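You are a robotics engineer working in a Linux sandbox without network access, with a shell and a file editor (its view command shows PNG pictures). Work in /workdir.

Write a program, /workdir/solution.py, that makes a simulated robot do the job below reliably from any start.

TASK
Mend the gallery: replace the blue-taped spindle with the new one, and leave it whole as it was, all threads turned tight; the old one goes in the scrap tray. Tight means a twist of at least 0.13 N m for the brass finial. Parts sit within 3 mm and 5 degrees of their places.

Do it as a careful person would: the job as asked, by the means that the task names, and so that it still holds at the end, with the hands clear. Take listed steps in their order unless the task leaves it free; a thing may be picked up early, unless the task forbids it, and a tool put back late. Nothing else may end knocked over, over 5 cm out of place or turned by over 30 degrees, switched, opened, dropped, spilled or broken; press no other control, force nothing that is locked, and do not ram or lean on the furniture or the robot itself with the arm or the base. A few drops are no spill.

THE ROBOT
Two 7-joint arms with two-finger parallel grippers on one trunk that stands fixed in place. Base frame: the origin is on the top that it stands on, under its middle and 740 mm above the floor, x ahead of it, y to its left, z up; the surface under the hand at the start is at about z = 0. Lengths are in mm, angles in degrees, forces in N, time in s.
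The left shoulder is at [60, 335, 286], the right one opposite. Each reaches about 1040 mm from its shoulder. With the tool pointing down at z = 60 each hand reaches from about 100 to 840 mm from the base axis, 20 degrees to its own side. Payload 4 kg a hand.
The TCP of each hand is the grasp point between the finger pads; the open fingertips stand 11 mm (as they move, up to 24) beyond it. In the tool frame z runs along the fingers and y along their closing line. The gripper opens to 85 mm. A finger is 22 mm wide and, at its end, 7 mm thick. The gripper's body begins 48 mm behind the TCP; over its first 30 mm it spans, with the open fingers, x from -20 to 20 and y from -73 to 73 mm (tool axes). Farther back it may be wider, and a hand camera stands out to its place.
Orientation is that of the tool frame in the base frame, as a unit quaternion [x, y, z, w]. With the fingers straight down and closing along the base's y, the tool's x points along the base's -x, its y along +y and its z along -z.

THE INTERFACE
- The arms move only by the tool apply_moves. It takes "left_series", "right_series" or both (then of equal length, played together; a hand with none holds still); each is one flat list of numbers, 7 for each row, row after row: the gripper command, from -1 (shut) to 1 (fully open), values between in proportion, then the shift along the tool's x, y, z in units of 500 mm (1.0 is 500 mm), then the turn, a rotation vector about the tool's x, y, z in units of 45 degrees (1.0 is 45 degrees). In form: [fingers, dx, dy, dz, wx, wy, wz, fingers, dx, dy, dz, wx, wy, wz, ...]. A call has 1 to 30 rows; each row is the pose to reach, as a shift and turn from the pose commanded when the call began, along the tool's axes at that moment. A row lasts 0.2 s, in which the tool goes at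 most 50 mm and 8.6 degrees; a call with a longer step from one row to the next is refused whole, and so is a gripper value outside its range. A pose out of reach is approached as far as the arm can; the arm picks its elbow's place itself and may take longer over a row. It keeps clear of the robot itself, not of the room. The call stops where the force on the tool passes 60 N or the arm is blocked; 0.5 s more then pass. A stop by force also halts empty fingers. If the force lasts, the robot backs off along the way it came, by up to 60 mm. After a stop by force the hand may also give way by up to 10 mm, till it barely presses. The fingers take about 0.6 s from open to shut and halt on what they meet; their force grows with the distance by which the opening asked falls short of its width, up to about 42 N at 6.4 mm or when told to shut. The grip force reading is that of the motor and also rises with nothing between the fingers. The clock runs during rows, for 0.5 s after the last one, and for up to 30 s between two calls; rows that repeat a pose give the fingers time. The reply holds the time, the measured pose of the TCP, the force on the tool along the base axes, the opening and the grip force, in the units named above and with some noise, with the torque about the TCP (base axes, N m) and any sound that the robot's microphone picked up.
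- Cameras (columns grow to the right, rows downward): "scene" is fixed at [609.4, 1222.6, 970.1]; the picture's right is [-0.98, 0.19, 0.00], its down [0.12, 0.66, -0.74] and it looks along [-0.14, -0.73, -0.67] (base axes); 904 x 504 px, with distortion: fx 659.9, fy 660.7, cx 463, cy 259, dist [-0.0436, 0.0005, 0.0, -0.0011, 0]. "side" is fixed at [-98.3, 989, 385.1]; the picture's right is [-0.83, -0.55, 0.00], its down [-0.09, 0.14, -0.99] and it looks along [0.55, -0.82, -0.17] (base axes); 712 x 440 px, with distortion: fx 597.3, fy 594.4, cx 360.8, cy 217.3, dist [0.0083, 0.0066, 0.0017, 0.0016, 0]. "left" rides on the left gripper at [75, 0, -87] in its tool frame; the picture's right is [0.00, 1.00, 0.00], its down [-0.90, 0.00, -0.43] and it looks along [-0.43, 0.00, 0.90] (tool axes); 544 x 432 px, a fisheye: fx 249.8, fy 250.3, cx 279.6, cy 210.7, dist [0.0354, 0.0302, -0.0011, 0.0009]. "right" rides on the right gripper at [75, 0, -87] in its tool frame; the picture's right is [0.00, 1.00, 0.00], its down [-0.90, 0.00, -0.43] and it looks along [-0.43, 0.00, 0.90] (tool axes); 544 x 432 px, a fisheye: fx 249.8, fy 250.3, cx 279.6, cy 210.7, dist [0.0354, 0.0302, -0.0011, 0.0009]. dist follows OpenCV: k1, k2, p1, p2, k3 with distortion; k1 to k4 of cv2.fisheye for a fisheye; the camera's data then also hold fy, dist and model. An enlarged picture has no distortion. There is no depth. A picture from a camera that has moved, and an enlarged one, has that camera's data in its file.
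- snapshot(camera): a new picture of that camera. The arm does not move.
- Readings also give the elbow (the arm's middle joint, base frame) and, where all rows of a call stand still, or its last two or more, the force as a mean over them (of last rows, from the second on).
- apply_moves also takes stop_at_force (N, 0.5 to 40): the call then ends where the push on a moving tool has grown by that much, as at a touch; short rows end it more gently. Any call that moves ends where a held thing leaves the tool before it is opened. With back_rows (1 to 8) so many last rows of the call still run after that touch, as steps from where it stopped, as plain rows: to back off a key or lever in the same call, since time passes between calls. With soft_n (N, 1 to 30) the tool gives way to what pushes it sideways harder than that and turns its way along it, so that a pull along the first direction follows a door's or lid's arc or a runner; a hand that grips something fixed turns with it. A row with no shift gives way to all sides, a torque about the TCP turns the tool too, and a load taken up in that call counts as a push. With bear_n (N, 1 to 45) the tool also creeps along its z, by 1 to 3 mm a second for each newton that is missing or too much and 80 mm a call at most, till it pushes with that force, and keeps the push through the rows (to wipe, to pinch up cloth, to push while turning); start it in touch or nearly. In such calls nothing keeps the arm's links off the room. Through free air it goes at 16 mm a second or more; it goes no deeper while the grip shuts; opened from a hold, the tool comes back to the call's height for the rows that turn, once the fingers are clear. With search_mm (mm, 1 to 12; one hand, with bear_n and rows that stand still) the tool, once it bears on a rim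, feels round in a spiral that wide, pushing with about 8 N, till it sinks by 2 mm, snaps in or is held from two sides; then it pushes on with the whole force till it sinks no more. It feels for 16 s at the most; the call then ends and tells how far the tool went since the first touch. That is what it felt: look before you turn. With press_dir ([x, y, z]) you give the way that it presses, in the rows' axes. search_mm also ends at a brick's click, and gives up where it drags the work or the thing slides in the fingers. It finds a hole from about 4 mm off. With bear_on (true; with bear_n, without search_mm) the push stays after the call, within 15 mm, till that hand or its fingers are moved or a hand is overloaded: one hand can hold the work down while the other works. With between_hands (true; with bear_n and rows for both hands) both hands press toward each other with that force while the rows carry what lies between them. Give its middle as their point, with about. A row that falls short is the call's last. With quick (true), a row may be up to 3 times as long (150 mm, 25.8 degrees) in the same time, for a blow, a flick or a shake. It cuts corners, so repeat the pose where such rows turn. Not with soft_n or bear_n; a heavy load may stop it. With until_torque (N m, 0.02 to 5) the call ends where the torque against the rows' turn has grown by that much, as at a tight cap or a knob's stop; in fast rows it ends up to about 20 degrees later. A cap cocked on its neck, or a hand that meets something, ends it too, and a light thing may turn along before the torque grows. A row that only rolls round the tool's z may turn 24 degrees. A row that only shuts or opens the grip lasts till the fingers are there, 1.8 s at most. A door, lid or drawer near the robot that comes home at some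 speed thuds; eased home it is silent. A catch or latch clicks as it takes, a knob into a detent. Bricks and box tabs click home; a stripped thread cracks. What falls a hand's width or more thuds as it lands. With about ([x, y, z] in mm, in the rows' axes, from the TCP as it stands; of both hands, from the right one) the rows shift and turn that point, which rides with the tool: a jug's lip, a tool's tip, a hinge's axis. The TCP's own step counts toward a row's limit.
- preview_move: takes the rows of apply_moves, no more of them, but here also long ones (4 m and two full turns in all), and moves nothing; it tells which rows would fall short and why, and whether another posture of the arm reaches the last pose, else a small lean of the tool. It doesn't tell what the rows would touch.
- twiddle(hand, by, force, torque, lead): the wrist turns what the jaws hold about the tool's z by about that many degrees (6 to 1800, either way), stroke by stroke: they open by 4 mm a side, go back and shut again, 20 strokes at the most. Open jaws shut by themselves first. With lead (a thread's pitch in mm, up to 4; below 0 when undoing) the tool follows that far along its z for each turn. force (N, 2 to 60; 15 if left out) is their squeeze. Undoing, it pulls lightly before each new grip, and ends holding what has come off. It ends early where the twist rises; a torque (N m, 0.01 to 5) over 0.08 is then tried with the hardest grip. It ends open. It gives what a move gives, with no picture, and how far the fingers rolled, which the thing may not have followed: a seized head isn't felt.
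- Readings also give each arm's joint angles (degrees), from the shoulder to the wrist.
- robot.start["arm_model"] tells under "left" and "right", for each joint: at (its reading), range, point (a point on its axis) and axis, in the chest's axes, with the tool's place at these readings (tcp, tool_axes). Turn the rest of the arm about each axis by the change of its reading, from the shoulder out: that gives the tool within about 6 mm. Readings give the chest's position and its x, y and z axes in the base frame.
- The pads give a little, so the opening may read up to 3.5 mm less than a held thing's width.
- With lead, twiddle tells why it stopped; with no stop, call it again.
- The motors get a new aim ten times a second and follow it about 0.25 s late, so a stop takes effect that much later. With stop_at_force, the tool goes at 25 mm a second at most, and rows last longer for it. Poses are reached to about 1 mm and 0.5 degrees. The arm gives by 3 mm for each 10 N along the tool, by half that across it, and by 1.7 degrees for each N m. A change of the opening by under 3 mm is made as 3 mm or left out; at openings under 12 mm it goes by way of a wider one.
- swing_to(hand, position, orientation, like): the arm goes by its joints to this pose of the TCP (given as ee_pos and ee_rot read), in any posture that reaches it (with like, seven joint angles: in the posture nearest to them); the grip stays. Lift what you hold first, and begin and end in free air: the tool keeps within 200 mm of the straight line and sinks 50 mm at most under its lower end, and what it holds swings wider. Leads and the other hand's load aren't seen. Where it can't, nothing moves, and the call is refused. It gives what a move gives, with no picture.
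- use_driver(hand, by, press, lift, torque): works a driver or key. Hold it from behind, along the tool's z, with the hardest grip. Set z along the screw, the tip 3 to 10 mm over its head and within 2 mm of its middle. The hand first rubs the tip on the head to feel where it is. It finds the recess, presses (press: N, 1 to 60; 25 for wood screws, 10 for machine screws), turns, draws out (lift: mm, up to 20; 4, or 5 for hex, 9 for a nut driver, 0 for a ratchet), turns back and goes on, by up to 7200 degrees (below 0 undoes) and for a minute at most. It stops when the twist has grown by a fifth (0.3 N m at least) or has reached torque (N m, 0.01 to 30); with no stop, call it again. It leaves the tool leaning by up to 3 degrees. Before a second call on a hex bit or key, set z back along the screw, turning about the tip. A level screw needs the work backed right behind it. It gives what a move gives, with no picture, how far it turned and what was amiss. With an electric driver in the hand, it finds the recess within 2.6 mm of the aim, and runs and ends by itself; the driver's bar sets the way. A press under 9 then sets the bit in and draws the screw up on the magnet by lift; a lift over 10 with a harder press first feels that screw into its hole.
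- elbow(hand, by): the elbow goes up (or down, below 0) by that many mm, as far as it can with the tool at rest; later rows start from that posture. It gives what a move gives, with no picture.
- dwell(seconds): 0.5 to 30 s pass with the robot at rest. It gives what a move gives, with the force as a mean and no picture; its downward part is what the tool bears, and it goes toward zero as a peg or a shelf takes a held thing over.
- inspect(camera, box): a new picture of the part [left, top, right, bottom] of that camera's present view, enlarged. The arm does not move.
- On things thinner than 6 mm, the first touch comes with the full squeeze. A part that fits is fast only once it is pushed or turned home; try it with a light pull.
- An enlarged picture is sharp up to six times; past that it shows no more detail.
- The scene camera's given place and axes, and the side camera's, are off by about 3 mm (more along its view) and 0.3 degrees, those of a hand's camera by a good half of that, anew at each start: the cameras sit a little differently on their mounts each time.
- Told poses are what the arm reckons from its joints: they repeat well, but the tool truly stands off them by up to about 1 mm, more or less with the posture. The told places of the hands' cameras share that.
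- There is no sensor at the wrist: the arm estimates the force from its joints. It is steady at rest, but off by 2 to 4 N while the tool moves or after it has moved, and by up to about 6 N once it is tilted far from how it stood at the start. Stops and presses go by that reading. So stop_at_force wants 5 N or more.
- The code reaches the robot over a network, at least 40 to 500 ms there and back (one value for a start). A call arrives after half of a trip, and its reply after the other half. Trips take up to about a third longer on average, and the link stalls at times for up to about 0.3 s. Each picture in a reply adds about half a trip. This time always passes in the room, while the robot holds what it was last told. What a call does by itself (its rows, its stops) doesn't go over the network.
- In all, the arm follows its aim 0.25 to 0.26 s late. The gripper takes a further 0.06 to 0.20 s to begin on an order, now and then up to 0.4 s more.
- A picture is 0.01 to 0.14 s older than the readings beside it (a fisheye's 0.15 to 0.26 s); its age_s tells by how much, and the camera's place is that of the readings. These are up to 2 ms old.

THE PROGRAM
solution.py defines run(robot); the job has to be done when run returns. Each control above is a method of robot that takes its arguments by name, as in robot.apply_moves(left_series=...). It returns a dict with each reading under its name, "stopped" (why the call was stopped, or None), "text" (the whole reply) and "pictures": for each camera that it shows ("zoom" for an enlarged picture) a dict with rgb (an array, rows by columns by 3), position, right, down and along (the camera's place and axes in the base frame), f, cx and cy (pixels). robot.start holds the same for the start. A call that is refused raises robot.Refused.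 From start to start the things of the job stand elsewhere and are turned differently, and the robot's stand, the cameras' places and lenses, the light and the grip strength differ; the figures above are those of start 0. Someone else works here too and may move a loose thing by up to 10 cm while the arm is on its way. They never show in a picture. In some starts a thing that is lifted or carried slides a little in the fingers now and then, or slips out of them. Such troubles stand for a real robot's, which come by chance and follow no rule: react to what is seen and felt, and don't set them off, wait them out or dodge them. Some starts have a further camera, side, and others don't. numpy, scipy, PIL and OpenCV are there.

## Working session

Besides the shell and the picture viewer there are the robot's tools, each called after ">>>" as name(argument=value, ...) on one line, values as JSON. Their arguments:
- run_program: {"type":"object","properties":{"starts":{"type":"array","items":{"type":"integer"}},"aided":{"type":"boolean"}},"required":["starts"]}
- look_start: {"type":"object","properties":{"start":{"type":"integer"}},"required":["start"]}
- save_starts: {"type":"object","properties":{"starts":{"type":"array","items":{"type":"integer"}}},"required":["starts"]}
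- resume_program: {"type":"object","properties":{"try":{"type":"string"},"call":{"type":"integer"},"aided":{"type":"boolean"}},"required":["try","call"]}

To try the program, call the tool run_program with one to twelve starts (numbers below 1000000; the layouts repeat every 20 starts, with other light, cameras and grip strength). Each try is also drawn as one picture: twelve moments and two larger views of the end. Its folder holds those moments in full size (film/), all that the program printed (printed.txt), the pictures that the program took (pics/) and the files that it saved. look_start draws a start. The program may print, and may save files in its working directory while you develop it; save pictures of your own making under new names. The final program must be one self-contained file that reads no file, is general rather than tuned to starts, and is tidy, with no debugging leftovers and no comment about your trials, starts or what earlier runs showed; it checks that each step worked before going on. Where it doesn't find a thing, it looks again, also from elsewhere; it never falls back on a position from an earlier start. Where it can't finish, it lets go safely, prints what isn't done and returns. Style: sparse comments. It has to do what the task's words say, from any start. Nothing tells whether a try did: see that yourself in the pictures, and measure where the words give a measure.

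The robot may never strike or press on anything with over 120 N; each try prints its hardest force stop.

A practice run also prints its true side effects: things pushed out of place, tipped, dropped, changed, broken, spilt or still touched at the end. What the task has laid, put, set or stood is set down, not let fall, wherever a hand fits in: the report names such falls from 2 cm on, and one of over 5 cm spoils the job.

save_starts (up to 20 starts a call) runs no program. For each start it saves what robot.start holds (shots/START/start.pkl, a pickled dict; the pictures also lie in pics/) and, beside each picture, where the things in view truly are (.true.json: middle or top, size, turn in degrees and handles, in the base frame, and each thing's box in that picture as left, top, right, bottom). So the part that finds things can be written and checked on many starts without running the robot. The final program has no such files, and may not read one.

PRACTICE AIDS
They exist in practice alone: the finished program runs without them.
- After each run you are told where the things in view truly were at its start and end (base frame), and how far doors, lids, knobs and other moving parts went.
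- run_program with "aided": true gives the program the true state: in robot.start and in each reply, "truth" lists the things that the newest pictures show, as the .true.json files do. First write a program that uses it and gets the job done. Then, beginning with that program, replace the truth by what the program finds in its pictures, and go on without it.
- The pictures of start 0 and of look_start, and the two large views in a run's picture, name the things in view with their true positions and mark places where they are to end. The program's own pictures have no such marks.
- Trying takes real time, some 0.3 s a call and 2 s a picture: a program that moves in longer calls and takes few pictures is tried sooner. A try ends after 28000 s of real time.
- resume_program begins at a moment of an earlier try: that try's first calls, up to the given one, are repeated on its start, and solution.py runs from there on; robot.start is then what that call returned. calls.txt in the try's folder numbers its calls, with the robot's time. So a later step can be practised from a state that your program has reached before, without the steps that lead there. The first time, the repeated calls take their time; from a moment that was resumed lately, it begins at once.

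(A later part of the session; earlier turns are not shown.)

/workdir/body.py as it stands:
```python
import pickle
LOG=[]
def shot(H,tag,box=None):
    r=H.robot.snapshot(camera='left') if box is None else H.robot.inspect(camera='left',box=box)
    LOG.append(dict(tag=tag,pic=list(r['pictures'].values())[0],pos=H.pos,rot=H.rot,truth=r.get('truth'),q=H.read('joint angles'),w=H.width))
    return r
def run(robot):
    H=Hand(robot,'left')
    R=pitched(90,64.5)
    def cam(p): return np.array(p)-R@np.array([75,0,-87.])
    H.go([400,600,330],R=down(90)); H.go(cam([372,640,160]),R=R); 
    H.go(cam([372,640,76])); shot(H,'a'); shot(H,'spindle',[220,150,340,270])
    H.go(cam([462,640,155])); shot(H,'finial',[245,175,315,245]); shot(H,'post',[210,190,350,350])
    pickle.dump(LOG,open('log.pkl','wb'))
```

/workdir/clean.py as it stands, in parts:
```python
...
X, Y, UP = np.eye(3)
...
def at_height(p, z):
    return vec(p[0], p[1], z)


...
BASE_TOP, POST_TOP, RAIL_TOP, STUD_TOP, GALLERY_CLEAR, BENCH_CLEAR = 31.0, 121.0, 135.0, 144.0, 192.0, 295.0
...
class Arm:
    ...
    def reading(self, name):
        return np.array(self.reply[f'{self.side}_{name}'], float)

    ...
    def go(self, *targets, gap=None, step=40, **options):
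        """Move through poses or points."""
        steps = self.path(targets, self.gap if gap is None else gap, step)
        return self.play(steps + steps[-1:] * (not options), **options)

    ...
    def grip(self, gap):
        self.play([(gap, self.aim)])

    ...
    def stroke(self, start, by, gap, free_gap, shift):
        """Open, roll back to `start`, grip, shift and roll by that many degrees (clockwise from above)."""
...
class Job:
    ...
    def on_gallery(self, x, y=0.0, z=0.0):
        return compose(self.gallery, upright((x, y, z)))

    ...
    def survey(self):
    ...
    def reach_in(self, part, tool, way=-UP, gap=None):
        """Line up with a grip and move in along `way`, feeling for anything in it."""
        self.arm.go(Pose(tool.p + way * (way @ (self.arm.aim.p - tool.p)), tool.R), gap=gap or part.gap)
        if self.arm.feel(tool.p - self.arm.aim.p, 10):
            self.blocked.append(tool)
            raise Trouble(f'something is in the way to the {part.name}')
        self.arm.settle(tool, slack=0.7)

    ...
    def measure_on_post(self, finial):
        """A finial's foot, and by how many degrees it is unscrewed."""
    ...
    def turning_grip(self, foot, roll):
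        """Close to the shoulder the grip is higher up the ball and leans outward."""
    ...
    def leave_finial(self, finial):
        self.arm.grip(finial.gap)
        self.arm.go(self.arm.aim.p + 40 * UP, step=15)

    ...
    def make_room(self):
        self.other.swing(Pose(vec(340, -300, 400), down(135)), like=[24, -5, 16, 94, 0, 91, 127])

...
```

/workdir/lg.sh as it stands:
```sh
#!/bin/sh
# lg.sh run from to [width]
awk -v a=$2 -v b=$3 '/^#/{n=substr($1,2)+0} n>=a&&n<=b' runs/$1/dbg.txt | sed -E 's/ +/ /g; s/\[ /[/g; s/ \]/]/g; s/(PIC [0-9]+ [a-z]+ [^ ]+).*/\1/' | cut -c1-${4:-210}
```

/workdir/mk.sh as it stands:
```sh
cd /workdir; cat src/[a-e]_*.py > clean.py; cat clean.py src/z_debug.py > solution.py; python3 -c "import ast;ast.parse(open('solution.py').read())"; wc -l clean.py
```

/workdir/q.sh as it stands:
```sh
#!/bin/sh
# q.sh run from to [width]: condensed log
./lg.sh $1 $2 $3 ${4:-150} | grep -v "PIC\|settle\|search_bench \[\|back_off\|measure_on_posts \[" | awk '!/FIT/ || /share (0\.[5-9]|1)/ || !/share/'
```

```bash
cd /workdir && ./lg.sh 036_start109 205 221 200 | grep -v PIC; echo; ./lg.sh 036_start111 198 214 200 | grep -v PIC
```

```text
#205 550.0 pick_up/reach_in/feel [314.4 178.4 23.9] e [-0.2 0.1 -0.9] yaw 0.0 [-12.1 0.1] F [-0.1, 1.5, 1.9] Mz 0.09 w 46.4 0.1 j [21 37 -6 124 -3 30 -23] 
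#206 551.2 pick_up/reach_in/settle [314.5 178.3 24.1] e [-0.1 0. -0.7] yaw 0.0 [-12. 0.1] F [0.0, 1.3, 1.7] Mz 0.07 w 46.4 0.0 j [21 37 -6 124 -3 30 -23] 
#207 552.5 pick_up/take/grip [315.1 178.1 25.5] e [0.5 -0.2 0.7] yaw -0.1 [-11.8 0.] F [0.0, 1.3, 6.5] Mz -0.04 w 30.1 41.1 j [21 37 -6 124 -3 30 -23] 
 FIT 101 pick_up/take RAIL_FRONT [303.07 178.14 0.] d [0.25 -0.15 0.] rot [0. 0. 0.02] share 0.84
 FIT 102 fit_rail/right_way_up/sockets_show RAIL_SOCKET [303.07 178.14 0.] d [-0. -0. 0.] rot [0. 0. 0.] share 0.00
#210 556.0 fit_rail [313.2 249.9 194.5] e [-0.4 0.2 0.] yaw 0.2 [-11.8 -0.] F [0.7, 0.1, 1.9] Mz 0.07 w 30.1 40.7 j [11 12 -3 118 -3 62 -13] 
 FIT 103 fit_rail/check_load RAIL_FRONT [300.57 250.04 171.8] d [-0.6 0.15 2.8] rot [0.01 0.36 -0.02] share 0.78
 FIT 104 fit_rail/check_load RAIL_FRONT [300.39 250.3 173.77] d [0.97 0.42 3.87] rot [-0.08 -1.49 -0.35] share 0.82
 FIT 105 fit_rail/check_load RAIL_FRONT [300.57 250.03 171.77] d [-2.4 0.14 3.55] rot [-0.01 4.35 -0.02] share 0.78
 FIT 106 fit_rail/check_load RAIL_FRONT [298.39 250.33 173.69] d [1.46 0.46 2.21] rot [-0.05 -7.48 -0.4] share 0.59
 FIT 107 fit_rail/check_load RAIL_FRONT [300.65 250.04 171.76] d [-5.13 0.14 4.46] rot [-0.03 10.35 -0.02] share 0.78
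 MOVED True [-6.5 -0. 27.4] slant -9.4 hold [-8.2 -0.4 22.9]
#212 558.2 fit_rail [311.8 339.8 190.] e [-0.7 0.5 -0.3] yaw 0.7 [-9.2 -0.2] F [1.5, 2.7, 1.1] Mz 0.07 w 30.1 40.7 j [0 9 3 122 0 58 2] 
#213 559.4 fit_rail/settle [312.6 339.5 169.3] e [0.1 0.2 0.] yaw 0.6 [-9.1 -0.2] F [-0.6, 3.7, 1.9] Mz 0.09 w 30.1 40.7 j [0 11 3 124 0 54 2] 
#214 561.0 fit_rail/settle [312.6 338.6 169.1] e [0.1 -0.7 -0.2] yaw 0.8 [-9.2 0.] F [-1.9, 2.4, 1.1] Mz 0.04 w 30.1 40.6 j [1 11 3 124 0 54 2] 
#215 562.6 fit_rail/settle [312.4 339.1 169.4] e [-0.1 -0.2 0.1] yaw 0.7 [-9.5 -0.1] F [0.9, 0.5, 1.7] Mz -0.04 w 30.1 41.0 j [1 11 3 124 0 54 2] 
 FIT 108 fit_rail/hole_shift RAIL_HOLE [300.54 339.7 148.15] d [0.07 0.28 -0.] rot [0. 0. 0.] share 0.95
#217 564.4 fit_rail/feel [312.5 339.4 159.2] e [-0. 0.1 -0.1] yaw 0.7 [-9.5 -0.1] F [1.1, -0.2, 2.1] Mz 0.15 w 30.1 41.3 j [0 12 3 125 0 52 2] 
 FIT 109 fit_rail/hole_shift RAIL_HOLE [300.98 339.74 137.95] d [0.41 0.02 -0.] rot [0. 0. 0.] share 1.00
#219 566.8 fit_rail/feel [313. 339.8 146.3] e [0.5 0.5 -0.] yaw 0.6 [-9.8 -0.] F [0.5, 0.2, 2.0] Mz 0.11 w 30.1 40.9 j [0 14 3 126 0 50 2] stopped in row 6 (left hand): the force on the tool changed b
#220 569.6 fit_rail [312.4 338.9 189.4] e [-0.1 -0.4 0.4] yaw 1.2 [-9.7 -0.1] F [0.2, 0.7, 0.6] Mz -0.03 w 30.1 40.7 j [1 9 3 122 0 59 1] 
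#221 571.0 back_off [312.7 339. 215.3] e [0.2 -0.3 -0.2] yaw 1.2 [-9.8 -0.1] F [-0.4, 1.3, 0.9] Mz -0.09 w 30.1 40.9 j [1 7 3 119 0 64 1] 
FAILED bring rail | the rail does not go onto its studs | t 571.0 #221

#199 516.1 pick_up/reach_in/feel [358.7 127.8 22.9] e [-0.5 -0.6 -0.1] yaw -0.2 [0. 0.1] F [-0.5, 1.4, 0.7] Mz -0.09 w 46.4 0.2 j [40 36 8 123 -13 22 -21] 
#200 517.2 pick_up/reach_in/settle [358.9 127.8 23.] e [-0.3 -0.6 0.] yaw -0.2 [0. 0.1] F [-0.6, 1.3, 0.7] Mz -0.1 w 46.4 0.1 j [40 36 8 123 -13 22 -21] 
#201 518.5 pick_up/take/grip [359.1 127.6 23.7] e [-0.1 -0.8 0.7] yaw -0.2 [0. 0.1] F [-0.5, 1.0, 3.0] Mz -0.08 w 29.9 31.6 j [40 36 8 123 -13 22 -21] 
 FIT 98 pick_up/take RAIL_FRONT [350.39 127.51 0.] d [-0.86 -0.89 0.] rot [0. 0. -0.12] share 0.85
 FIT 99 fit_rail/right_way_up/sockets_show RAIL_SOCKET [350.39 127.51 -0.] d [0. 0. 0.] rot [0. 0. 0.] share 0.00
#204 521.8 fit_rail [357.6 199.6 193.] e [-0.3 0.1 0.3] yaw -0.2 [0.1 0.1] F [-1.3, -0.5, -1.4] Mz -0.14 w 29.9 31.6 j [40 11 19 118 -4 51 -18] 
 FIT 100 fit_rail/check_load RAIL_FRONT [348.89 199.53 167.55] d [-0.05 0.01 -1.73] rot [-0.01 -0.56 -0.01] share 0.98
 FIT 101 fit_rail/check_load RAIL_FRONT [348.88 199.53 167.61] d [1.58 0.01 -2.33] rot [-0.03 -4.53 -0.02] share 0.98
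 FIT 102 fit_rail/check_load RAIL_FRONT [348.89 199.53 167.48] d [-1.71 0.02 -1.26] rot [0. 3.39 -0.01] share 0.98
 FIT 103 fit_rail/check_load RAIL_FRONT [348.87 199.52 167.72] d [3.92 -0. -3.43] rot [-0.05 -10.46 -0.03] share 0.98
 FIT 104 fit_rail/check_load RAIL_FRONT [348.54 200.36 163.8] d [-4.65 0.86 -4.34] rot [0.01 1.56 -0.22] share 0.27
 MOVED False [-8.7 0.2 23.7] slant -0.0 hold [-8.7 0.2 23.7]
#206 523.9 fit_rail [357.2 289.7 192.3] e [-0.7 0.2 -0.4] yaw -0.1 [0. 0.1] F [-0.1, -1.3, -1.9] Mz -0.12 w 29.9 31.4 j [28 8 24 122 -4 50 -2] 
#207 525.0 fit_rail/settle [357.2 289. 171.9] e [-0.7 -0.5 0.2] yaw -0.2 [0. -0.] F [-1.1, 1.4, 0.2] Mz -0.03 w 29.9 32.1 j [28 10 23 125 -6 46 -1] 
#208 526.5 fit_rail/settle [358. 289.2 171.1] e [0.1 -0.3 -0.6] yaw 0.1 [-0. 0.1] F [-0.3, -0.6, -0.5] Mz -0.13 w 29.9 31.4 j [28 10 23 124 -6 46 -1] 
 FIT 105 fit_rail/hole_shift RAIL_HOLE [348.65 288.64 147.4] d [-0.64 -0.42 -0.] rot [0. 0. 0.] share 1.00
#210 528.2 fit_rail/feel [358. 289.3 161.4] e [0.1 -0.2 -0.3] yaw 0.2 [-0.1 0.1] F [-0.3, -0.3, 1.0] Mz 0.0 w 29.9 31.6 j [27 12 23 125 -6 44 0] 
 FIT 106 fit_rail/hole_shift RAIL_HOLE [348.71 288.66 137.72] d [-0.53 -0.48 0.] rot [0. 0. 0.] share 1.00
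#212 530.3 fit_rail/feel [358.4 289.4 148.3] e [0.5 -0.1 -0.] yaw 0.1 [-0.2 0.1] F [-1.2, -0.2, 1.0] Mz 0.13 w 29.9 31.9 j [26 13 22 126 -8 42 1] stopped in row 6 (left hand): the force on the tool ch
#213 533.1 fit_rail [358. 289.3 189.3] e [0.1 -0.2 0.3] yaw 0.1 [-0.2 0.1] F [0.6, 0.2, -2.2] Mz -0.15 w 29.9 31.6 j [28 8 23 122 -4 50 -3] 
#214 534.4 back_off [358.5 289.3 215.6] e [0.6 -0.2 -0.1] yaw 0.1 [-0.2 0.1] F [-0.2, -0.5, -2.3] Mz -0.14 w 29.9 32.0 j [28 6 23 119 -3 56 -4] 
FAILED bring rail | the rail does not go onto its studs | t 534.4 #214
```

```bash
cd /workdir && ./q.sh 036_start108 196 247 170
```

```text
 FIT 86 search_bench/pose_at_rest RAIL [299.58 130.54 0.] d [-0.42 -0.58 0.] rot [0. 0. 0.04] share 0.86
 FIT 92 search_bench/pose_at_rest RAIL [300.34 130.95 -0.8] d [0.75 0.41 -0.8] rot [0.88 -0.13 -0.03] share 0.89
 FIT 93 search_bench/pose_at_rest RAIL [300.33 130.95 -0.8] d [1.15 1.26 -7.86] rot [0.86 -3.13 0.28] share 0.89
 FIT 94 search_bench/pose_at_rest RAIL [300.33 130.95 -0.79] d [-0.88 -1.2 -7.86] rot [0.87 2.87 0.41] share 0.89
 FIT 95 search_bench/pose_at_rest RAIL [300.32 130.83 -0.8] d [1.35 4.67 -5.93] rot [20.62 -0.08 0.05] share 0.87
 FIT 96 search_bench/pose_at_rest RAIL [300.33 130.97 -0.8] d [1.85 -3.51 -5.93] rot [-19.13 -0.14 -0.06] share 0.89
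#204 PREVIEW every row is in reach
#205 525.0 pick_up/reach_in [308. 130.1 214.5] e [0.4 -0.4 -0.5] yaw 0.2 [-0.2 -0.1] F [-0.4, -0.2, -0.6] Mz 0.01 w 46.4 0.0 j [36 8 -3 116 0 56 -39] 
#207 536.1 pick_up/reach_in/feel [308. 130.5 23.1] e [0.4 -0. 0.1] yaw 0.3 [-0.3 -0.1] F [0.7, 0.4, 2.0] Mz -0.09 w 46.4 0.2 j [38 34 0 130 -1 16 -38] 
#209 539.0 pick_up/take/grip [308.1 130.3 23.3] e [0.5 -0.2 0.3] yaw -0.1 [-0.2 -0.1] F [0.0, 0.3, 0.3] Mz -0.09 w 30.0 29.6 j [38 34 0 130 0 16 -38] 
FAILED bring rail | the rail is not where it should be | t 543.5 #212
FAILED see_rail_home rail | the rail is not where it should be | t 555.6 #218
#219 558.9 measure_posts [306.4 289.8 224.7] e [-0. -0.1 -0.3] yaw 0.3 [-0.1 -0.2] F [1.4, 0.4, 0.7] Mz -0.02 w 85.1 0.1 j [28 -2 18 126 1 57 -10] 
 FIT 104 measure_posts POST [186.77 289.54 121.] d [0.36 0.14 0.] rot [0. 0. 0.] share 0.99
 FIT 105 measure_posts POST [410.6 290.39 121.] d [0.19 -0.01 0.] rot [0. 0. 0.] share 0.89
 FIT 106 search_bench/pose_at_rest RAIL [231.78 130.37 0.] d [-0.85 -0.51 0.] rot [0. 0. -0.42] share 0.71
 FIT 108 search_bench/pose_at_rest RAIL [231.66 128.76 7.07] d [0.27 -2.11 0.] rot [0. -0. -0.08] share 0.53
 FIT 109 search_bench/pose_at_rest RAIL [230.54 126.35 5.13] d [-0.34 -0.38 0.] rot [0. -0. -0.43] share 0.53
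 FIT 112 search_bench/pose_at_rest RAIL [232.29 129.12 -0.92] d [0.51 -1.25 -0.92] rot [-1.58 0.37 0.01] share 0.71
 FIT 113 search_bench/pose_at_rest RAIL [232.3 129.15 -0.92] d [-0.93 -1.64 -7.98] rot [-1.52 3.35 -0.23] share 0.71
 FIT 114 search_bench/pose_at_rest RAIL [232.31 129.22 -0.92] d [0.65 0.45 -7.99] rot [-1.44 -2.65 -0.3] share 0.72
 FIT 115 search_bench/pose_at_rest RAIL [232.29 129.12 -0.92] d [1.75 2.76 -6.05] rot [18.4 0.22 -0.05] share 0.71
 FIT 117 search_bench/pose_at_rest RAIL [232.29 129.15 -0.92] d [1.59 -5.35 -6.05] rot [-21.56 0.5 0.05] share 0.71
#231 PREVIEW every row is in reach
#232 584.1 pick_up/reach_in [240.2 129.4 214.8] e [0.4 -0.9 -0.2] yaw -0.3 [-0.3 0.] F [-0.5, 0.8, -0.1] Mz 0.05 w 46.4 0.0 j [34 2 -14 123 0 55 -48] 
#234 595.2 pick_up/reach_in/feel [239.9 130.3 22.4] e [0.1 -0. -0.6] yaw -0.2 [-0.3 0.1] F [1.1, 0.6, 0.8] Mz 0.0 w 46.4 0.0 j [44 32 -4 139 12 9 -59] 
#236 597.5 pick_up/take/grip [240.6 129.7 23.5] e [0.8 -0.6 0.5] yaw -0.2 [-0.3 0.1] F [-0.2, -0.8, -1.5] Mz 0.05 w 30.0 29.5 j [45 32 -4 139 12 9 -59] 
 FIT 118 pick_up/take RAIL_FRONT [233.06 129.88 0.] d [1.28 -0.49 0.] rot [0. 0. 0.19] share 0.61
#239 600.1 fit_rail [245.3 135.8 215.9] e [0. 0. 0.] yaw -0.2 [-0. -0.2] F [0.1, 0.5, -0.5] Mz -0.07 w 0.0 23.0 j [34 2 -13 123 0 55 -46] stopped in row 6 (left hand): th
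FAILED bring rail | the rail slipped out of the fingers | t 602.4 #241
FAILED see_rail_home rail | the rail is not where it should be | t 614.5 #247
```

```bash
cd /workdir && for s in 100 101 102 103 104 105 106 107 108 109 110 111; do echo == $s; grep -h "fit_rail/feel\|fit_rail/let_go/grip\|hole_shift RAIL\|measure_on_posts RAIL" runs/036_start$s/dbg.txt | grep -v "measure_on_posts" | sed -E 's/ +/ /g; s/\[ /[/g' | sed -E 's/ j \[[^]]*\]//; s/\(left hand\): the force on the tool//' | cut -c1-200 | grep -v FIT | awk '{print}' | tail -n +2; done; grep -h "^ *212\b\|^212" runs/036_start111/calls.txt | cut -c1-600
```

```text
== 100
#224 565.7 fit_rail/feel [356. 390.7 144.4] e [0.4 -0. -0. ] yaw 0.5 [0.3 0.2] F [-0.5, 0.1, 3.7] Mz 0.04 w 30.0 40.5 stopped in row 6  changed by as much as was asked; the commanded pose now lies on 
#225 566.8 fit_rail/let_go/grip [355.9 390.8 144.3] e [0.3 0.1 -0.1] yaw 0.5 [0.3 0.2] F [-0.8, -0.2, 2.4] Mz 0.01 w 46.4 0.0 
== 101
#217 566.2 fit_rail/feel [356.3 289.7 144.4] e [-0.2 0.4 -0. ] yaw 0.1 [0.2 -0.2] F [-0.5, -1.7, 4.3] Mz 0.13 w 30.0 31.5 stopped in row 6  changed by as much as was asked; the commanded pose now lies
#218 567.6 fit_rail/let_go/grip [356.4 289.7 144.3] e [-0.1 0.4 -0.1] yaw 0.1 [0.2 -0.2] F [-0.1, -1.7, 0.9] Mz 0.25 w 46.4 0.0 
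== 102
#219 531.9 fit_rail/feel [307.2 440.8 144.4] e [-0.3 0.3 -0. ] yaw -0.1 [0.2 -0. ] F [-2.0, 0.3, 0.2] Mz 0.21 w 29.9 37.6 stopped in row 6  changed by as much as was asked; the commanded pose now lies
#220 533.1 fit_rail/let_go/grip [307.2 440.8 144.3] e [-0.3 0.3 -0.1] yaw -0.1 [0.2 -0. ] F [-1.5, -1.1, -0.1] Mz 0.24 w 46.3 0.1 
== 103
#216 550.1 fit_rail/feel [357.8 290.1 144.5] e [-0.6 0.1 -0. ] yaw -0.1 [0.3 0.1] F [-0.6, -2.0, 0.5] Mz -0.01 w 30.1 28.6 stopped in row 6  changed by as much as was asked; the commanded pose now lie
#217 551.5 fit_rail/let_go/grip [358.2 289.9 144.4] e [-0.2 -0.1 -0.1] yaw -0.1 [0.3 0.1] F [-1.1, -2.0, -0.3] Mz -0.01 w 46.5 0.0 
== 104
#218 505.6 fit_rail/feel [356.6 289.9 144.2] e [0.3 -0.3 -0. ] yaw 0.1 [0.7 -0.3] F [-0.5, 0.0, 2.3] Mz -0.05 w 30.0 25.7 stopped in row 6  changed by as much as was asked; the commanded pose now lies
#219 506.6 fit_rail/let_go/grip [356.6 289.8 144.2] e [0.3 -0.4 -0. ] yaw 0.1 [0.7 -0.3] F [-1.3, 0.5, 1.5] Mz -0.14 w 46.4 0.0 
== 105
#227 525.9 fit_rail/feel [307. 290. 144.5] e [-0.6 0.2 -0. ] yaw 0.3 [0.3 0.1] F [0.1, -1.0, 1.2] Mz -0.05 w 30.0 41.8 stopped in row 6  changed by as much as was asked; the commanded pose now lies on
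#228 527.0 fit_rail/let_go/grip [307.1 290. 144.4] e [-0.5 0.2 -0.1] yaw 0.3 [0.3 0.1] F [0.5, -1.0, 0.9] Mz -0.07 w 46.5 0.1 
== 106
#216 498.9 fit_rail/feel [358.6 289.3 144.7] e [0.5 0.1 -0. ] yaw -0.1 [-0.1 0. ] F [0.0, 0.6, 3.1] Mz 0.01 w 30.0 24.7 stopped in row 6  changed by as much as was asked; the commanded pose now lies o
#217 500.1 fit_rail/let_go/grip [358.5 289.2 144.8] e [0.4 -0. 0.1] yaw -0.1 [-0.2 0. ] F [-0.1, 1.0, 0.6] Mz -0.01 w 46.4 0.0 
== 107
#224 588.5 fit_rail/feel [307.4 389.5 144.5] e [0.5 -0.1 -0. ] yaw 0.2 [0.2 0.1] F [0.1, 0.6, 2.2] Mz 0.12 w 30.0 30.5 stopped in row 6  changed by as much as was asked; the commanded pose now lies on
#225 589.7 fit_rail/let_go/grip [307.4 389.4 144.5] e [0.5 -0.2 -0. ] yaw 0.2 [0.2 0.1] F [0.2, 0.2, 2.6] Mz 0.12 w 46.2 0.1 
== 108
#275 667.2 fit_rail/feel [305.7 289.6 144.4] e [0.3 -0.4 -0. ] yaw 0.1 [-0. 0.2] F [0.5, 0.5, 1.8] Mz 0.04 w 30.0 30.5 stopped in row 6  changed by as much as was asked; the commanded pose now lies on
#276 668.4 fit_rail/let_go/grip [305.5 289.6 144.4] e [0.1 -0.4 -0. ] yaw 0.1 [-0. 0.2] F [-0.8, 0.9, 0.0] Mz 0.03 w 46.4 0.1 
== 109
#219 566.8 fit_rail/feel [313. 339.8 146.3] e [0.5 0.5 -0. ] yaw 0.6 [-9.8 -0. ] F [0.5, 0.2, 2.0] Mz 0.11 w 30.1 40.9 stopped in row 6  changed by as much as was asked; the commanded pose now lies on
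#267 659.1 fit_rail/feel [308.5 339.8 161.1] e [-0.3 0. -0.5] yaw 0.9 [0. 0.] F [0.6, 2.1, 1.2] Mz -0.06 w 30.1 40.9 
#269 661.7 fit_rail/feel [308.8 339.8 144.3] e [-0. 0. -0.] yaw 0.9 [0. 0.] F [-0.3, 1.9, 2.7] Mz 0.03 w 30.1 41.0 stopped in row 6  changed by as much as was asked; the commanded pose now lies on the
#270 662.9 fit_rail/let_go/grip [308.8 339.8 144.2] e [-0. 0. -0.1] yaw 0.9 [0. 0.] F [0.4, 2.3, 2.4] Mz 0.16 w 46.4 0.0 
== 110
#216 536.7 fit_rail/feel [355.5 289.7 144.7] e [-0.5 -0.3 -0. ] yaw 0.1 [0. 0.] F [0.9, -1.2, -0.3] Mz 0.05 w 30.1 25.8 stopped in row 6  changed by as much as was asked; the commanded pose now lies o
#217 538.2 fit_rail/let_go/grip [355.6 289.7 144.7] e [-0.4 -0.3 -0. ] yaw 0.1 [0. 0.] F [1.3, -1.2, -0.8] Mz 0.05 w 46.5 0.0 
== 111
#212 530.3 fit_rail/feel [358.4 289.4 148.3] e [0.5 -0.1 -0. ] yaw 0.1 [-0.2 0.1] F [-1.2, -0.2, 1.0] Mz 0.13 w 29.9 31.9 stopped in row 6  changed by as much as was asked; the commanded pose now lies
#257 613.2 fit_rail/feel [357.8 289.3 161.4] e [-0.4 0. -0.2] yaw 0.3 [-0.1 -0. ] F [-0.2, 0.4, -1.6] Mz 0.06 w 29.9 31.7 
#259 615.7 fit_rail/feel [358.2 289.2 144.4] e [-0. -0.1 -0. ] yaw 0.3 [-0.1 -0. ] F [-0.8, -0.9, 0.8] Mz -0.04 w 29.9 31.8 stopped in row 6  changed by as much as was asked; the commanded pose now li
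#260 616.9 fit_rail/let_go/grip [358.3 289.2 144.4] e [0.1 -0.1 -0. ] yaw 0.3 [-0.1 -0. ] F [-0.6, -0.8, -1.0] Mz -0.12 w 46.4 0.0 
212 530.3 s apply_moves
```

```bash
cd /workdir && for s in 100 103 104 106 107 108 110 111; do echo "== $s $(grep -h 'tighten' runs/036_start$s/dbg.txt | sed -E 's/.*Mz ([-0-9.]+) w [0-9.]+ ([0-9.]+).*/\1@\2/' | awk -F@ '{ if ($2<3) printf " |idle %s:", $1; else {printf " %s", $1; g=$2} } END{printf "  grip %s", g}')"; done; grep -n "twiddle" t*.py v*.py body.py lib*.py | head -20; grep -l twiddle runs/*/calls.txt | head
```

```text
== 100  |idle -0.09: 0.03 0.25 0.31 |idle -0.06: 0.33 0.24  grip 40.6
== 103  |idle 0.05: 0.17 0.14 0.04 0.13 -0.03 0.13 0.09 |idle 0.03: 0.19 0.15 0.08 0.25 0.22 |idle -0.08: 0.21 0.1 0.16  grip 27.7
== 104  |idle 0.16: 0.25 0.39 0.19 0.19 0.33 0.27 0.34 |idle 0.05: 0.38 0.23 0.31  grip 26.0
== 106  |idle -0.15: 0.04 -0.05 0.06 |idle -0.01: 0.09 0.22 0.03 0.05 0.16 0.04 0.24  grip 24.4
== 107  |idle 0.12: 0.16 0.21 0.13 0.25 0.28 0.2 0.28 |idle 0.15: 0.22 0.22 0.25 0.27 0.3 0.06 0.16 |idle 0.12: 0.29 0.27 0.31 0.3 0.38 |idle 0.14: 0.31 0.32 0.35 0.34  grip 31.0
== 108  |idle 0.04: 0.12 0.13 0.19 0.09 0.24 0.17 0.09 |idle -0.03: 0.26 0.12 0.22 |idle 0.14: -0.03 0.2 0.12 0.26 0.32 0.23 0.21 |idle 0.05: 0.27 0.21 0.21 0.23 0.32  grip 30.2
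== 110  |idle 0.11: 0.13 0.15 -0.03 0.28 0.06 0.05 0.07 |idle -0.09: 0.14 0.28 |idle 0.05: 0.24 0.18 0.17 0.06 0.31  grip 26.2
== 111  |idle -0.15: -0.01 0.11 0.07 |idle -0.15: 0.16 0.21  grip 32.0
runs/003_start0/calls.txt
runs/004_start0/calls.txt
runs/013_start0/calls.txt
```

```bash
cd /workdir && for r in 003_start0 004_start0 013_start0; do echo == $r; grep -c twiddle runs/$r/calls.txt; cut -c1-330 runs/$r/printed.txt | head -40; done
```

```text
== 003_start0
8
 t 3.1 p [462.4, 389.9, 230.2] rpy [  0.   -0.2 -90. ] F [-0.5, 0.4, 1.4] M [-0.13, -0.16, -0.11] w 50.5 gf 0.1 q [-1.9, 17.7, 9.0, 100.2, -3.3, 62.4, -78.0] stop None
 t 5.1 p [461.8, 390.5, 159.9] rpy [ -0.1   0.1 -90. ] F [0.4, 0.2, 1.6] M [-0.12, -0.06, -0.07] w 50.5 gf 0.1 q [-2.1, 23.2, 8.8, 107.1, -4.4, 50.1, -77.0] stop None
 t 6.2 p [461.9, 390.2, 159.7] rpy [ -0.1   0.2 -89.8] F [0.8, 0.2, 1.5] M [-0.14, 0.09, -0.07] w 50.5 gf 0.1 q [-1.9, 23.2, 8.9, 107.2, -4.2, 49.9, -77.2] stop None
tw t 48.4 p [462.2, 389.9, 161.0] rpy [  0.4   0.1 -90.2] F [-0.7, 0.0, 0.1] M [-0.28, -0.17, 0.0] w 38.1 gf 0.1 q [11.7, 24.1, 27.7, 108.0, -14.2, 50.8, -66.9] stop None
   X ['fingers rolled: -360.0', 'strokes: 4'] ['stopped', 'text', 't', 'fingers rolled', 'strokes', 'truth', 'pictures']
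   T brass finial [462.0, 390.0, 156.0] 178.0 0 [136.0, 176.0]
   T brass finial [238.0, 390.0, 155.0] 180.0 0 [135.0, 175.0]
tw t 89.9 p [462.6, 389.1, 162.1] rpy [  0.6   0.5 -90.2] F [-1.0, -0.2, 0.6] M [-0.22, -0.08, -0.07] w 38.1 gf 0.0 q [12.6, 24.0, 28.4, 108.1, -14.1, 50.6, -67.3] stop None
   X ['fingers rolled: -360.0', 'strokes: 4'] ['stopped', 'text', 't', 'fingers rolled', 'strokes', 'truth', 'pictures']
   T brass finial [462.0, 389.0, 157.0] 178.0 0 [137.0, 177.0]
   T brass finial [238.0, 390.0, 155.0] 180.0 0 [135.0, 175.0]
tw t 131.5 p [462.3, 388.9, 164.1] rpy [  0.6   0.6 -90.3] F [-0.3, -0.8, 0.3] M [-0.11, -0.23, -0.04] w 38.1 gf 0.0 q [15.0, 24.2, 31.5, 108.1, -15.3, 51.2, -65.9] stop None
   X ['fingers rolled: -360.0', 'strokes: 4'] ['stopped', 'text', 't', 'fingers rolled', 'strokes', 'truth', 'pictures']
   T brass finial [462.0, 389.0, 158.0] 177.0 0 [138.0, 178.0]
   T brass finial [238.0, 390.0, 155.0] 180.0 0 [135.0, 175.0]
tw t 173.6 p [462.3, 389.7, 166.0] rpy [  0.2   1.1 -90.3] F [0.2, -0.9, -1.3] M [0.0, 0.02, -0.02] w 38.1 gf 0.1 q [15.4, 24.2, 31.7, 107.6, -14.6, 51.8, -66.7] stop None
   X ['fingers rolled: -360.0', 'strokes: 4'] ['stopped', 'text', 't', 'fingers rolled', 'strokes', 'truth', 'pictures']
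   T brass finial [462.0, 390.0, 159.0] 176.0 0 [139.0, 179.0]
   T brass finial [238.0, 391.0, 155.0] 180.0 0 [135.0, 175.0]
tw t 215.4 p [461.6, 388.9, 168.3] rpy [ -0.    1.1 -90.6] F [-0.6, -0.1, 0.4] M [-0.21, -0.07, -0.07] w 38.1 gf 0.1 q [16.1, 24.2, 32.4, 107.3, -14.6, 52.5, -66.4] stop None
   X ['fingers rolled: -360.0', 'strokes: 4'] ['stopped', 'text', 't', 'fingers rolled', 'strokes', 'truth', 'pictures']
   T brass finial [462.0, 389.0, 160.0] 173.0 0 [140.0, 180.0]
   T brass finial [238.0, 391.0, 155.0] 180.0 0 [135.0, 175.0]
tw t 256.9 p [461.8, 388.6, 169.2] rpy [ -0.7   1.3 -90.7] F [-0.2, -0.2, 0.7] M [-0.16, 0.0, -0.17] w 38.1 gf 0.1 q [16.2, 24.5, 32.6, 106.6, -14.3, 53.6, -66.7] stop None
   X ['fingers rolled: -360.0', 'strokes: 4'] ['stopped', 'text', 't', 'fingers rolled', 'strokes', 'truth', 'pictures']
   T brass finial [462.0, 389.0, 161.0] 170.0 0 [141.0, 181.0]
   T brass finial [238.0, 391.0, 155.0] 180.0 0 [135.0, 175.0]
tw t 295.7 p [462.0, 387.6, 170.4] rpy [  -1.     1.  -121.1] F [0.7, -1.3, 1.0] M [0.12, -0.02, -0.03] w 38.1 gf 0.1 q [11.6, 23.4, 25.7, 106.6, -10.7, 52.7, -40.2] stop it turns too hard, or the strokes slip, at about 0.51 N m
   X ['fingers rolled: -120.0', 'strokes: 5', 'stopped: it turns too hard, or the strokes slip, at about 0.51 N m'] ['stopped', 'text', 't', 'fingers rolled', 'strokes', 'truth', 'pictures']
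   T brass finial [463.0, 391.0, 161.0] -70.0 0 [141.0, 181.0]
   T brass finial [239.0, 389.0, 155.0] -180.0 0 [135.0, 175.0]
tw t 341.1 p [462.0, 389.9, 170.9] rpy [-1.000e-01  7.000e-01 -1.189e+02] F [-0.9, -0.6, 0.0] M [-0.04, -0.24, -0.13] w 38.1 gf 0.1 q [9.6, 22.8, 23.9, 107.0, -10.6, 52.0, -41.9] stop it turns too hard, or the strokes slip, at about 0.51 N m
   X ['fingers rolled: -163.0', 'strokes: 6', 'stopped: it turns too hard, or the strokes slip, at about 0.51 N m'] ['stopped', 'text', 't', 'fingers rolled', 'strokes', 'truth', 'pictures']
   T brass finial [462.0, 391.0, 161.0] -69.0 0 [141.0, 181.0]
   T brass finial [238.0, 389.0, 155.0] -180.0 0 [135.0, 175.0]
 t 343.9 p [462.4, 390.3, 211.9] rpy [-1.000e-01  9.000e-01 -1.189e+02] F [-0.1, -1.1, -0.5] M [0.08, 0.0, -0.33] w 50.0 gf 0.1 q [10.5, 19.4, 24.7, 103.1, -8.5, 58.9, -43.7] stop None
   T brass finial [462.0, 391.0, 161.0] -69.0 0 [141.0, 181.0]
   T brass finial [238.0, 389.0, 155.0] -180.0 0 [135.0, 175.0]
== 004_start0
8
 t 347.0 p [461.8, 390.5, 167.3] rpy [  0.1  -0.1 -90. ] F [-0.4, -1.2, -0.2] M [-0.13, 0.02, 0.06] w 50.0 gf 0.1 q [13.0, 24.0, 29.8, 107.2, -15.0, 52.5, -66.1] stop None
 t 348.0 p [462.0, 390.4, 168.1] rpy [  0.1  -0.1 -90.1] F [-0.1, -2.0, 0.6] M [0.0, 0.06, 0.01] w 50.0 gf 0.1 q [13.1, 23.9, 29.9, 107.1, -14.8, 52.7, -66.2] stop None
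grip t 350.3 p [462.2, 390.4, 168.2] rpy [  0.1  -0.1 -90.1] F [0.2, -1.3, -0.1] M [-0.13, 0.04, -0.05] w 25.7 gf 20.0 q [13.1, 23.9, 29.9, 107.1, -14.8, 52.7, -66.2] stop None
pull t 351.8 p [462.4, 390.3, 169.4] rpy [  0.2  -0.1 -90.2] F [-0.2, -0.5, -2.7] M [-0.24, -0.08, -0.03] w 25.7 gf 20.2 q [13.1, 23.7, 29.9, 107.1, -14.8, 52.7, -66.2] stop None
   X ["left joints allow a turn about the tool's z of: [320.0, -150.0]"]
   T brass finial [462.0, 391.0, 162.0] -69.0 0 [142.0, 182.0]
   T brass finial [238.0, 389.0, 155.0] -180.0 0 [135.0, 175.0]
pull t 353.8 p [462.4, 390.1, 172.5] rpy [  0.1  -0.1 -90.2] F [-0.5, -0.6, -1.1] M [-0.08, -0.08, -0.26] w 25.7 gf 20.1 q [13.2, 23.6, 30.0, 106.7, -14.6, 53.4, -66.5] stop None
   X ["left joints allow a turn about the tool's z of: [320.0, -150.0]"]
   T brass finial [462.0, 391.0, 165.0] -69.0 0 [145.0, 185.0]
   T brass finial [238.0, 389.0, 155.0] -180.0 0 [135.0, 175.0]
pull t 355.8 p [462.6, 390.2, 174.0] rpy [  0.1  -0.1 -90.2] F [-0.6, -1.7, -1.8] M [0.08, -0.03, -0.21] w 25.7 gf 20.0 q [13.3, 23.4, 30.1, 106.5, -14.4, 53.7, -66.6] stop None
   X ["left joints allow a turn about the tool's z of: [320.0, -150.0]"]
   T brass finial [462.0, 391.0, 167.0] -69.0 0 [147.0, 187.0]
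   T brass finial [238.0, 389.0, 155.0] -180.0 0 [135.0, 175.0]
pull t 357.8 p [462.3, 390.1, 176.2] rpy [  0.1  -0.1 -90.2] F [-0.1, -0.5, -1.6] M [-0.06, -0.1, -0.17] w 25.7 gf 20.0 q [13.4, 23.2, 30.1, 106.4, -14.3, 54.0, -66.7] stop None
   X ["left joints allow a turn about the tool's z of: [320.0, -150.0]"]
   T brass finial [462.0, 391.0, 169.0] -69.0 0 [149.0, 189.0]
   T brass finial [238.0, 389.0, 155.0] -180.0 0 [135.0, 175.0]
pull t 359.8 p [462.4, 390.2, 177.9] rpy [  0.1  -0.1 -90.2] F [-0.3, 0.7, -1.9] M [-0.16, -0.08, -0.11] w 25.7 gf 19.8 q [13.4, 23.1, 30.2, 106.2, -14.2, 54.3, -66.8] stop None
   X ["left joints allow a turn about the tool's z of: [320.0, -150.0]"]
   T brass finial [462.0, 391.0, 170.0] -69.0 0 [150.0, 191.0]
   T brass finial [238.0, 389.0, 155.0] -180.0 0 [135.0, 175.0]
pull t 361.7 p [462.3, 390.3, 179.7] rpy [  0.1  -0.1 -90.2] F [0.6, 0.3, -0.9] M [-0.09, 0.16, -0.22] w 25.7 gf 19.7 q [13.5, 22.9, 30.2, 106.1, -14.1, 54.6, -66.9] stop None
   X ["left joints allow a turn about the tool's z of: [320.0, -140.0]"]
   T brass finial [462.0, 391.0, 172.0] -69.0 0 [152.0, 192.0]
   T brass finial [238.0, 389.0, 155.0] -180.0 0 [135.0, 175.0]
== 013_start0
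3
tw 0.13 531.0 [461.2, 389.2, 173.5] yaw 44.9 F [0.4, -0.7, -0.1] Mz -0.06 0.1 | [461.0, 390.0, 155.0] 70.0 -180.0 the twist at the wrist rose to the torque asked for ['fingers rolled: 1.0']
   X ['fingers rolled: 1.0', 'strokes: 2', 'stopped: the twist at the wrist rose to the torque asked for']
tw 0.2 543.0 [461.5, 389.6, 173.6] yaw 42.7 F [0.5, -1.8, 0.7] Mz 0.06 0.0 | [462.0, 390.0, 155.0] 68.0 -180.0 the twist at the wrist rose to the torque asked for ['fingers rolled: 2.0']
   X ['fingers rolled: 2.0', 'strokes: 2', 'stopped: the twist at the wrist rose to the torque asked for']
tw 0.3 555.1 [461.7, 389.7, 173.6] yaw 38.5 F [0.3, -1.4, 1.0] Mz -0.15 0.0 | [462.0, 390.0, 155.0] 65.0 -180.0 the twist at the wrist rose to the torque asked for ['fingers rolled: 2.0']
   X ['fingers rolled: 2.0', 'strokes: 2', 'stopped: the twist at the wrist rose to the torque asked for']
hard 559.6 [461.8, 389.7, 173.3] yaw 45.7 F [1.2, -2.3, 0.5] Mz 0.46 41.4 | [461.0, 390.0, 155.0] 60.0 180.0  []
hard 561.2 [461.9, 389.6, 173.2] yaw 30.6 F [1.8, -1.9, 0.4] Mz 0.21 41.7 | [461.0, 389.0, 155.0] 59.0 180.0  []
hard 562.8 [461.4, 389.6, 173.1] yaw 15.4 F [0.4, -1.6, 2.0] Mz 0.09 41.8 | [461.0, 390.0, 155.0] 58.0 180.0  []
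hard 564.4 [461.4, 389.3, 173.0] yaw 0.6 F [-0.2, -1.8, 0.1] Mz 0.05 41.5 | [461.0, 389.0, 155.0] 58.0 180.0  []
open 566.4 [461.4, 389.3, 173.0] yaw -0.1 F [-0.4, -1.0, -0.1] Mz -0.26 0.1 | [461.0, 389.0, 155.0] 58.0 180.0  []
```

```bash
cd /workdir && cat res.py | head -30; cat > tq.py <<'E'
_run0=run
def run(robot):
    J=Job(robot); A=J.arm
    J.make_room(); J.survey()
    def yaw(f):
        r=robot.snapshot(camera='left'); p=J.on_gallery(f.post,z=155).p
        return [t['yaw'] for t in r['truth'] if 'finial' in t['name'] and abs(t['centre'][0]-p[0])<20]
    mz=lambda: float(A.reading('moment')[2])
    def dw(n,s):
        out=[]
        for _ in range(n):
            A.reply=robot.dwell(seconds=s); out.append(mz())
        return out
    for f in J.finials:
        foot,_=J.measure_on_post(f)
        start=J.turning_grip(at_height(foot,RAIL_TOP),20); back=J.turning_grip(at_height(foot,RAIL_TOP),-20)
        J.reach_in(f,start)
        print(f.name,'initial',yaw(f),'dwell .5',dw(4,.5),'dwell 3',dw(3,3))
        for k in range(3):
            A.stroke(start,40,0,f.gap,0*UP); a=mz(); b=dw(2,2); A.grip(f.gap); c=dw(2,2)
            print(' cw',a,b,'open',c,yaw(f),A.reading('grasp_force'))
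        for k in range(2):
            A.stroke(back,-40,0,f.gap,0*UP); a=mz(); b=dw(1,2); A.grip(f.gap); c=dw(1,2)
            print(' ccw',a,b,'open',c,yaw(f))
        A.stroke(start,40,0,f.gap,0*UP); a=mz(); b=dw(2,2); A.grip(f.gap); c=dw(2,2)
        print(' cw loose',a,b,'open',c,yaw(f))
        A.go(start)
        for tq in (0.05,0.13,0.2,0.3):
            r=robot.twiddle(hand='left',by=60,force=40,torque=tq); A.reply=r; A.aim=A.pose
            print(' tw',tq,r['t'],r['stopped'],r['fingers rolled'],yaw(f))
        for k in range(2):
            A.stroke(start,40,0,f.gap,0*UP); a=mz(); b=dw(2,2); A.grip(f.gap); c=dw(2,2)
            print(' cw',a,b,'open',c,yaw(f))
        J.leave_finial(f)
E
cat clean.py tq.py > solution.py
```

```text
import os,pickle,numpy as np
def build(run,first,left={},last=None,extra='',inject=[]):
    """solution.py that resumes the job at the step whose name starts with `first`."""
    os.system('sh /workdir/mk.sh')
    d=pickle.load(open(f'/workdir/runs/{run}/dbg.pkl','rb')); L=lambda a:np.array(a).tolist()
    s=open('/workdir/solution.py').read()+f'''
_steps0=Job.steps
def _steps(self):
    self.mount=np.array({L(d['mount'])}); self.gallery=Pose(np.array({L(d['gallery'][0])}),np.array({L(d['gallery'][1])})); self.slot=-22.0
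    self.colours=Colours.__new__(Colours); self.colours.grey=np.array({L(d['grey'])}); self.colours.bench=np.array({L(d['bench'])})
    for f in self.finials: f.seated=135.0
    for part in (*self.finials,self.rail,self.old,self.new):
        for k,v in {left!r}.items():
            if k in part.name: part.left_at=part.spot=vec(*v,0)
    {extra or 'pass'}
    S=list(_steps0(self)); names=[s[0] for s in S]
    a=[n.startswith({first!r}) for n in names].index(True); b=[n.startswith({last!r}) for n in names].index(True) if {last!r} else len(S)
    return S[a:b+1]
Job.steps=_steps
_run1=run
def run(robot):
    r=robot.snapshot(camera='left'); robot.start['pictures']=r['pictures']
    _INJECT.extend([dict(zip(('part','who','at','yaw','lean','roll'),i)) for i in {inject!r}])
    _run1(robot)
'''
    open('/workdir/solution.py','w').write(s)
```

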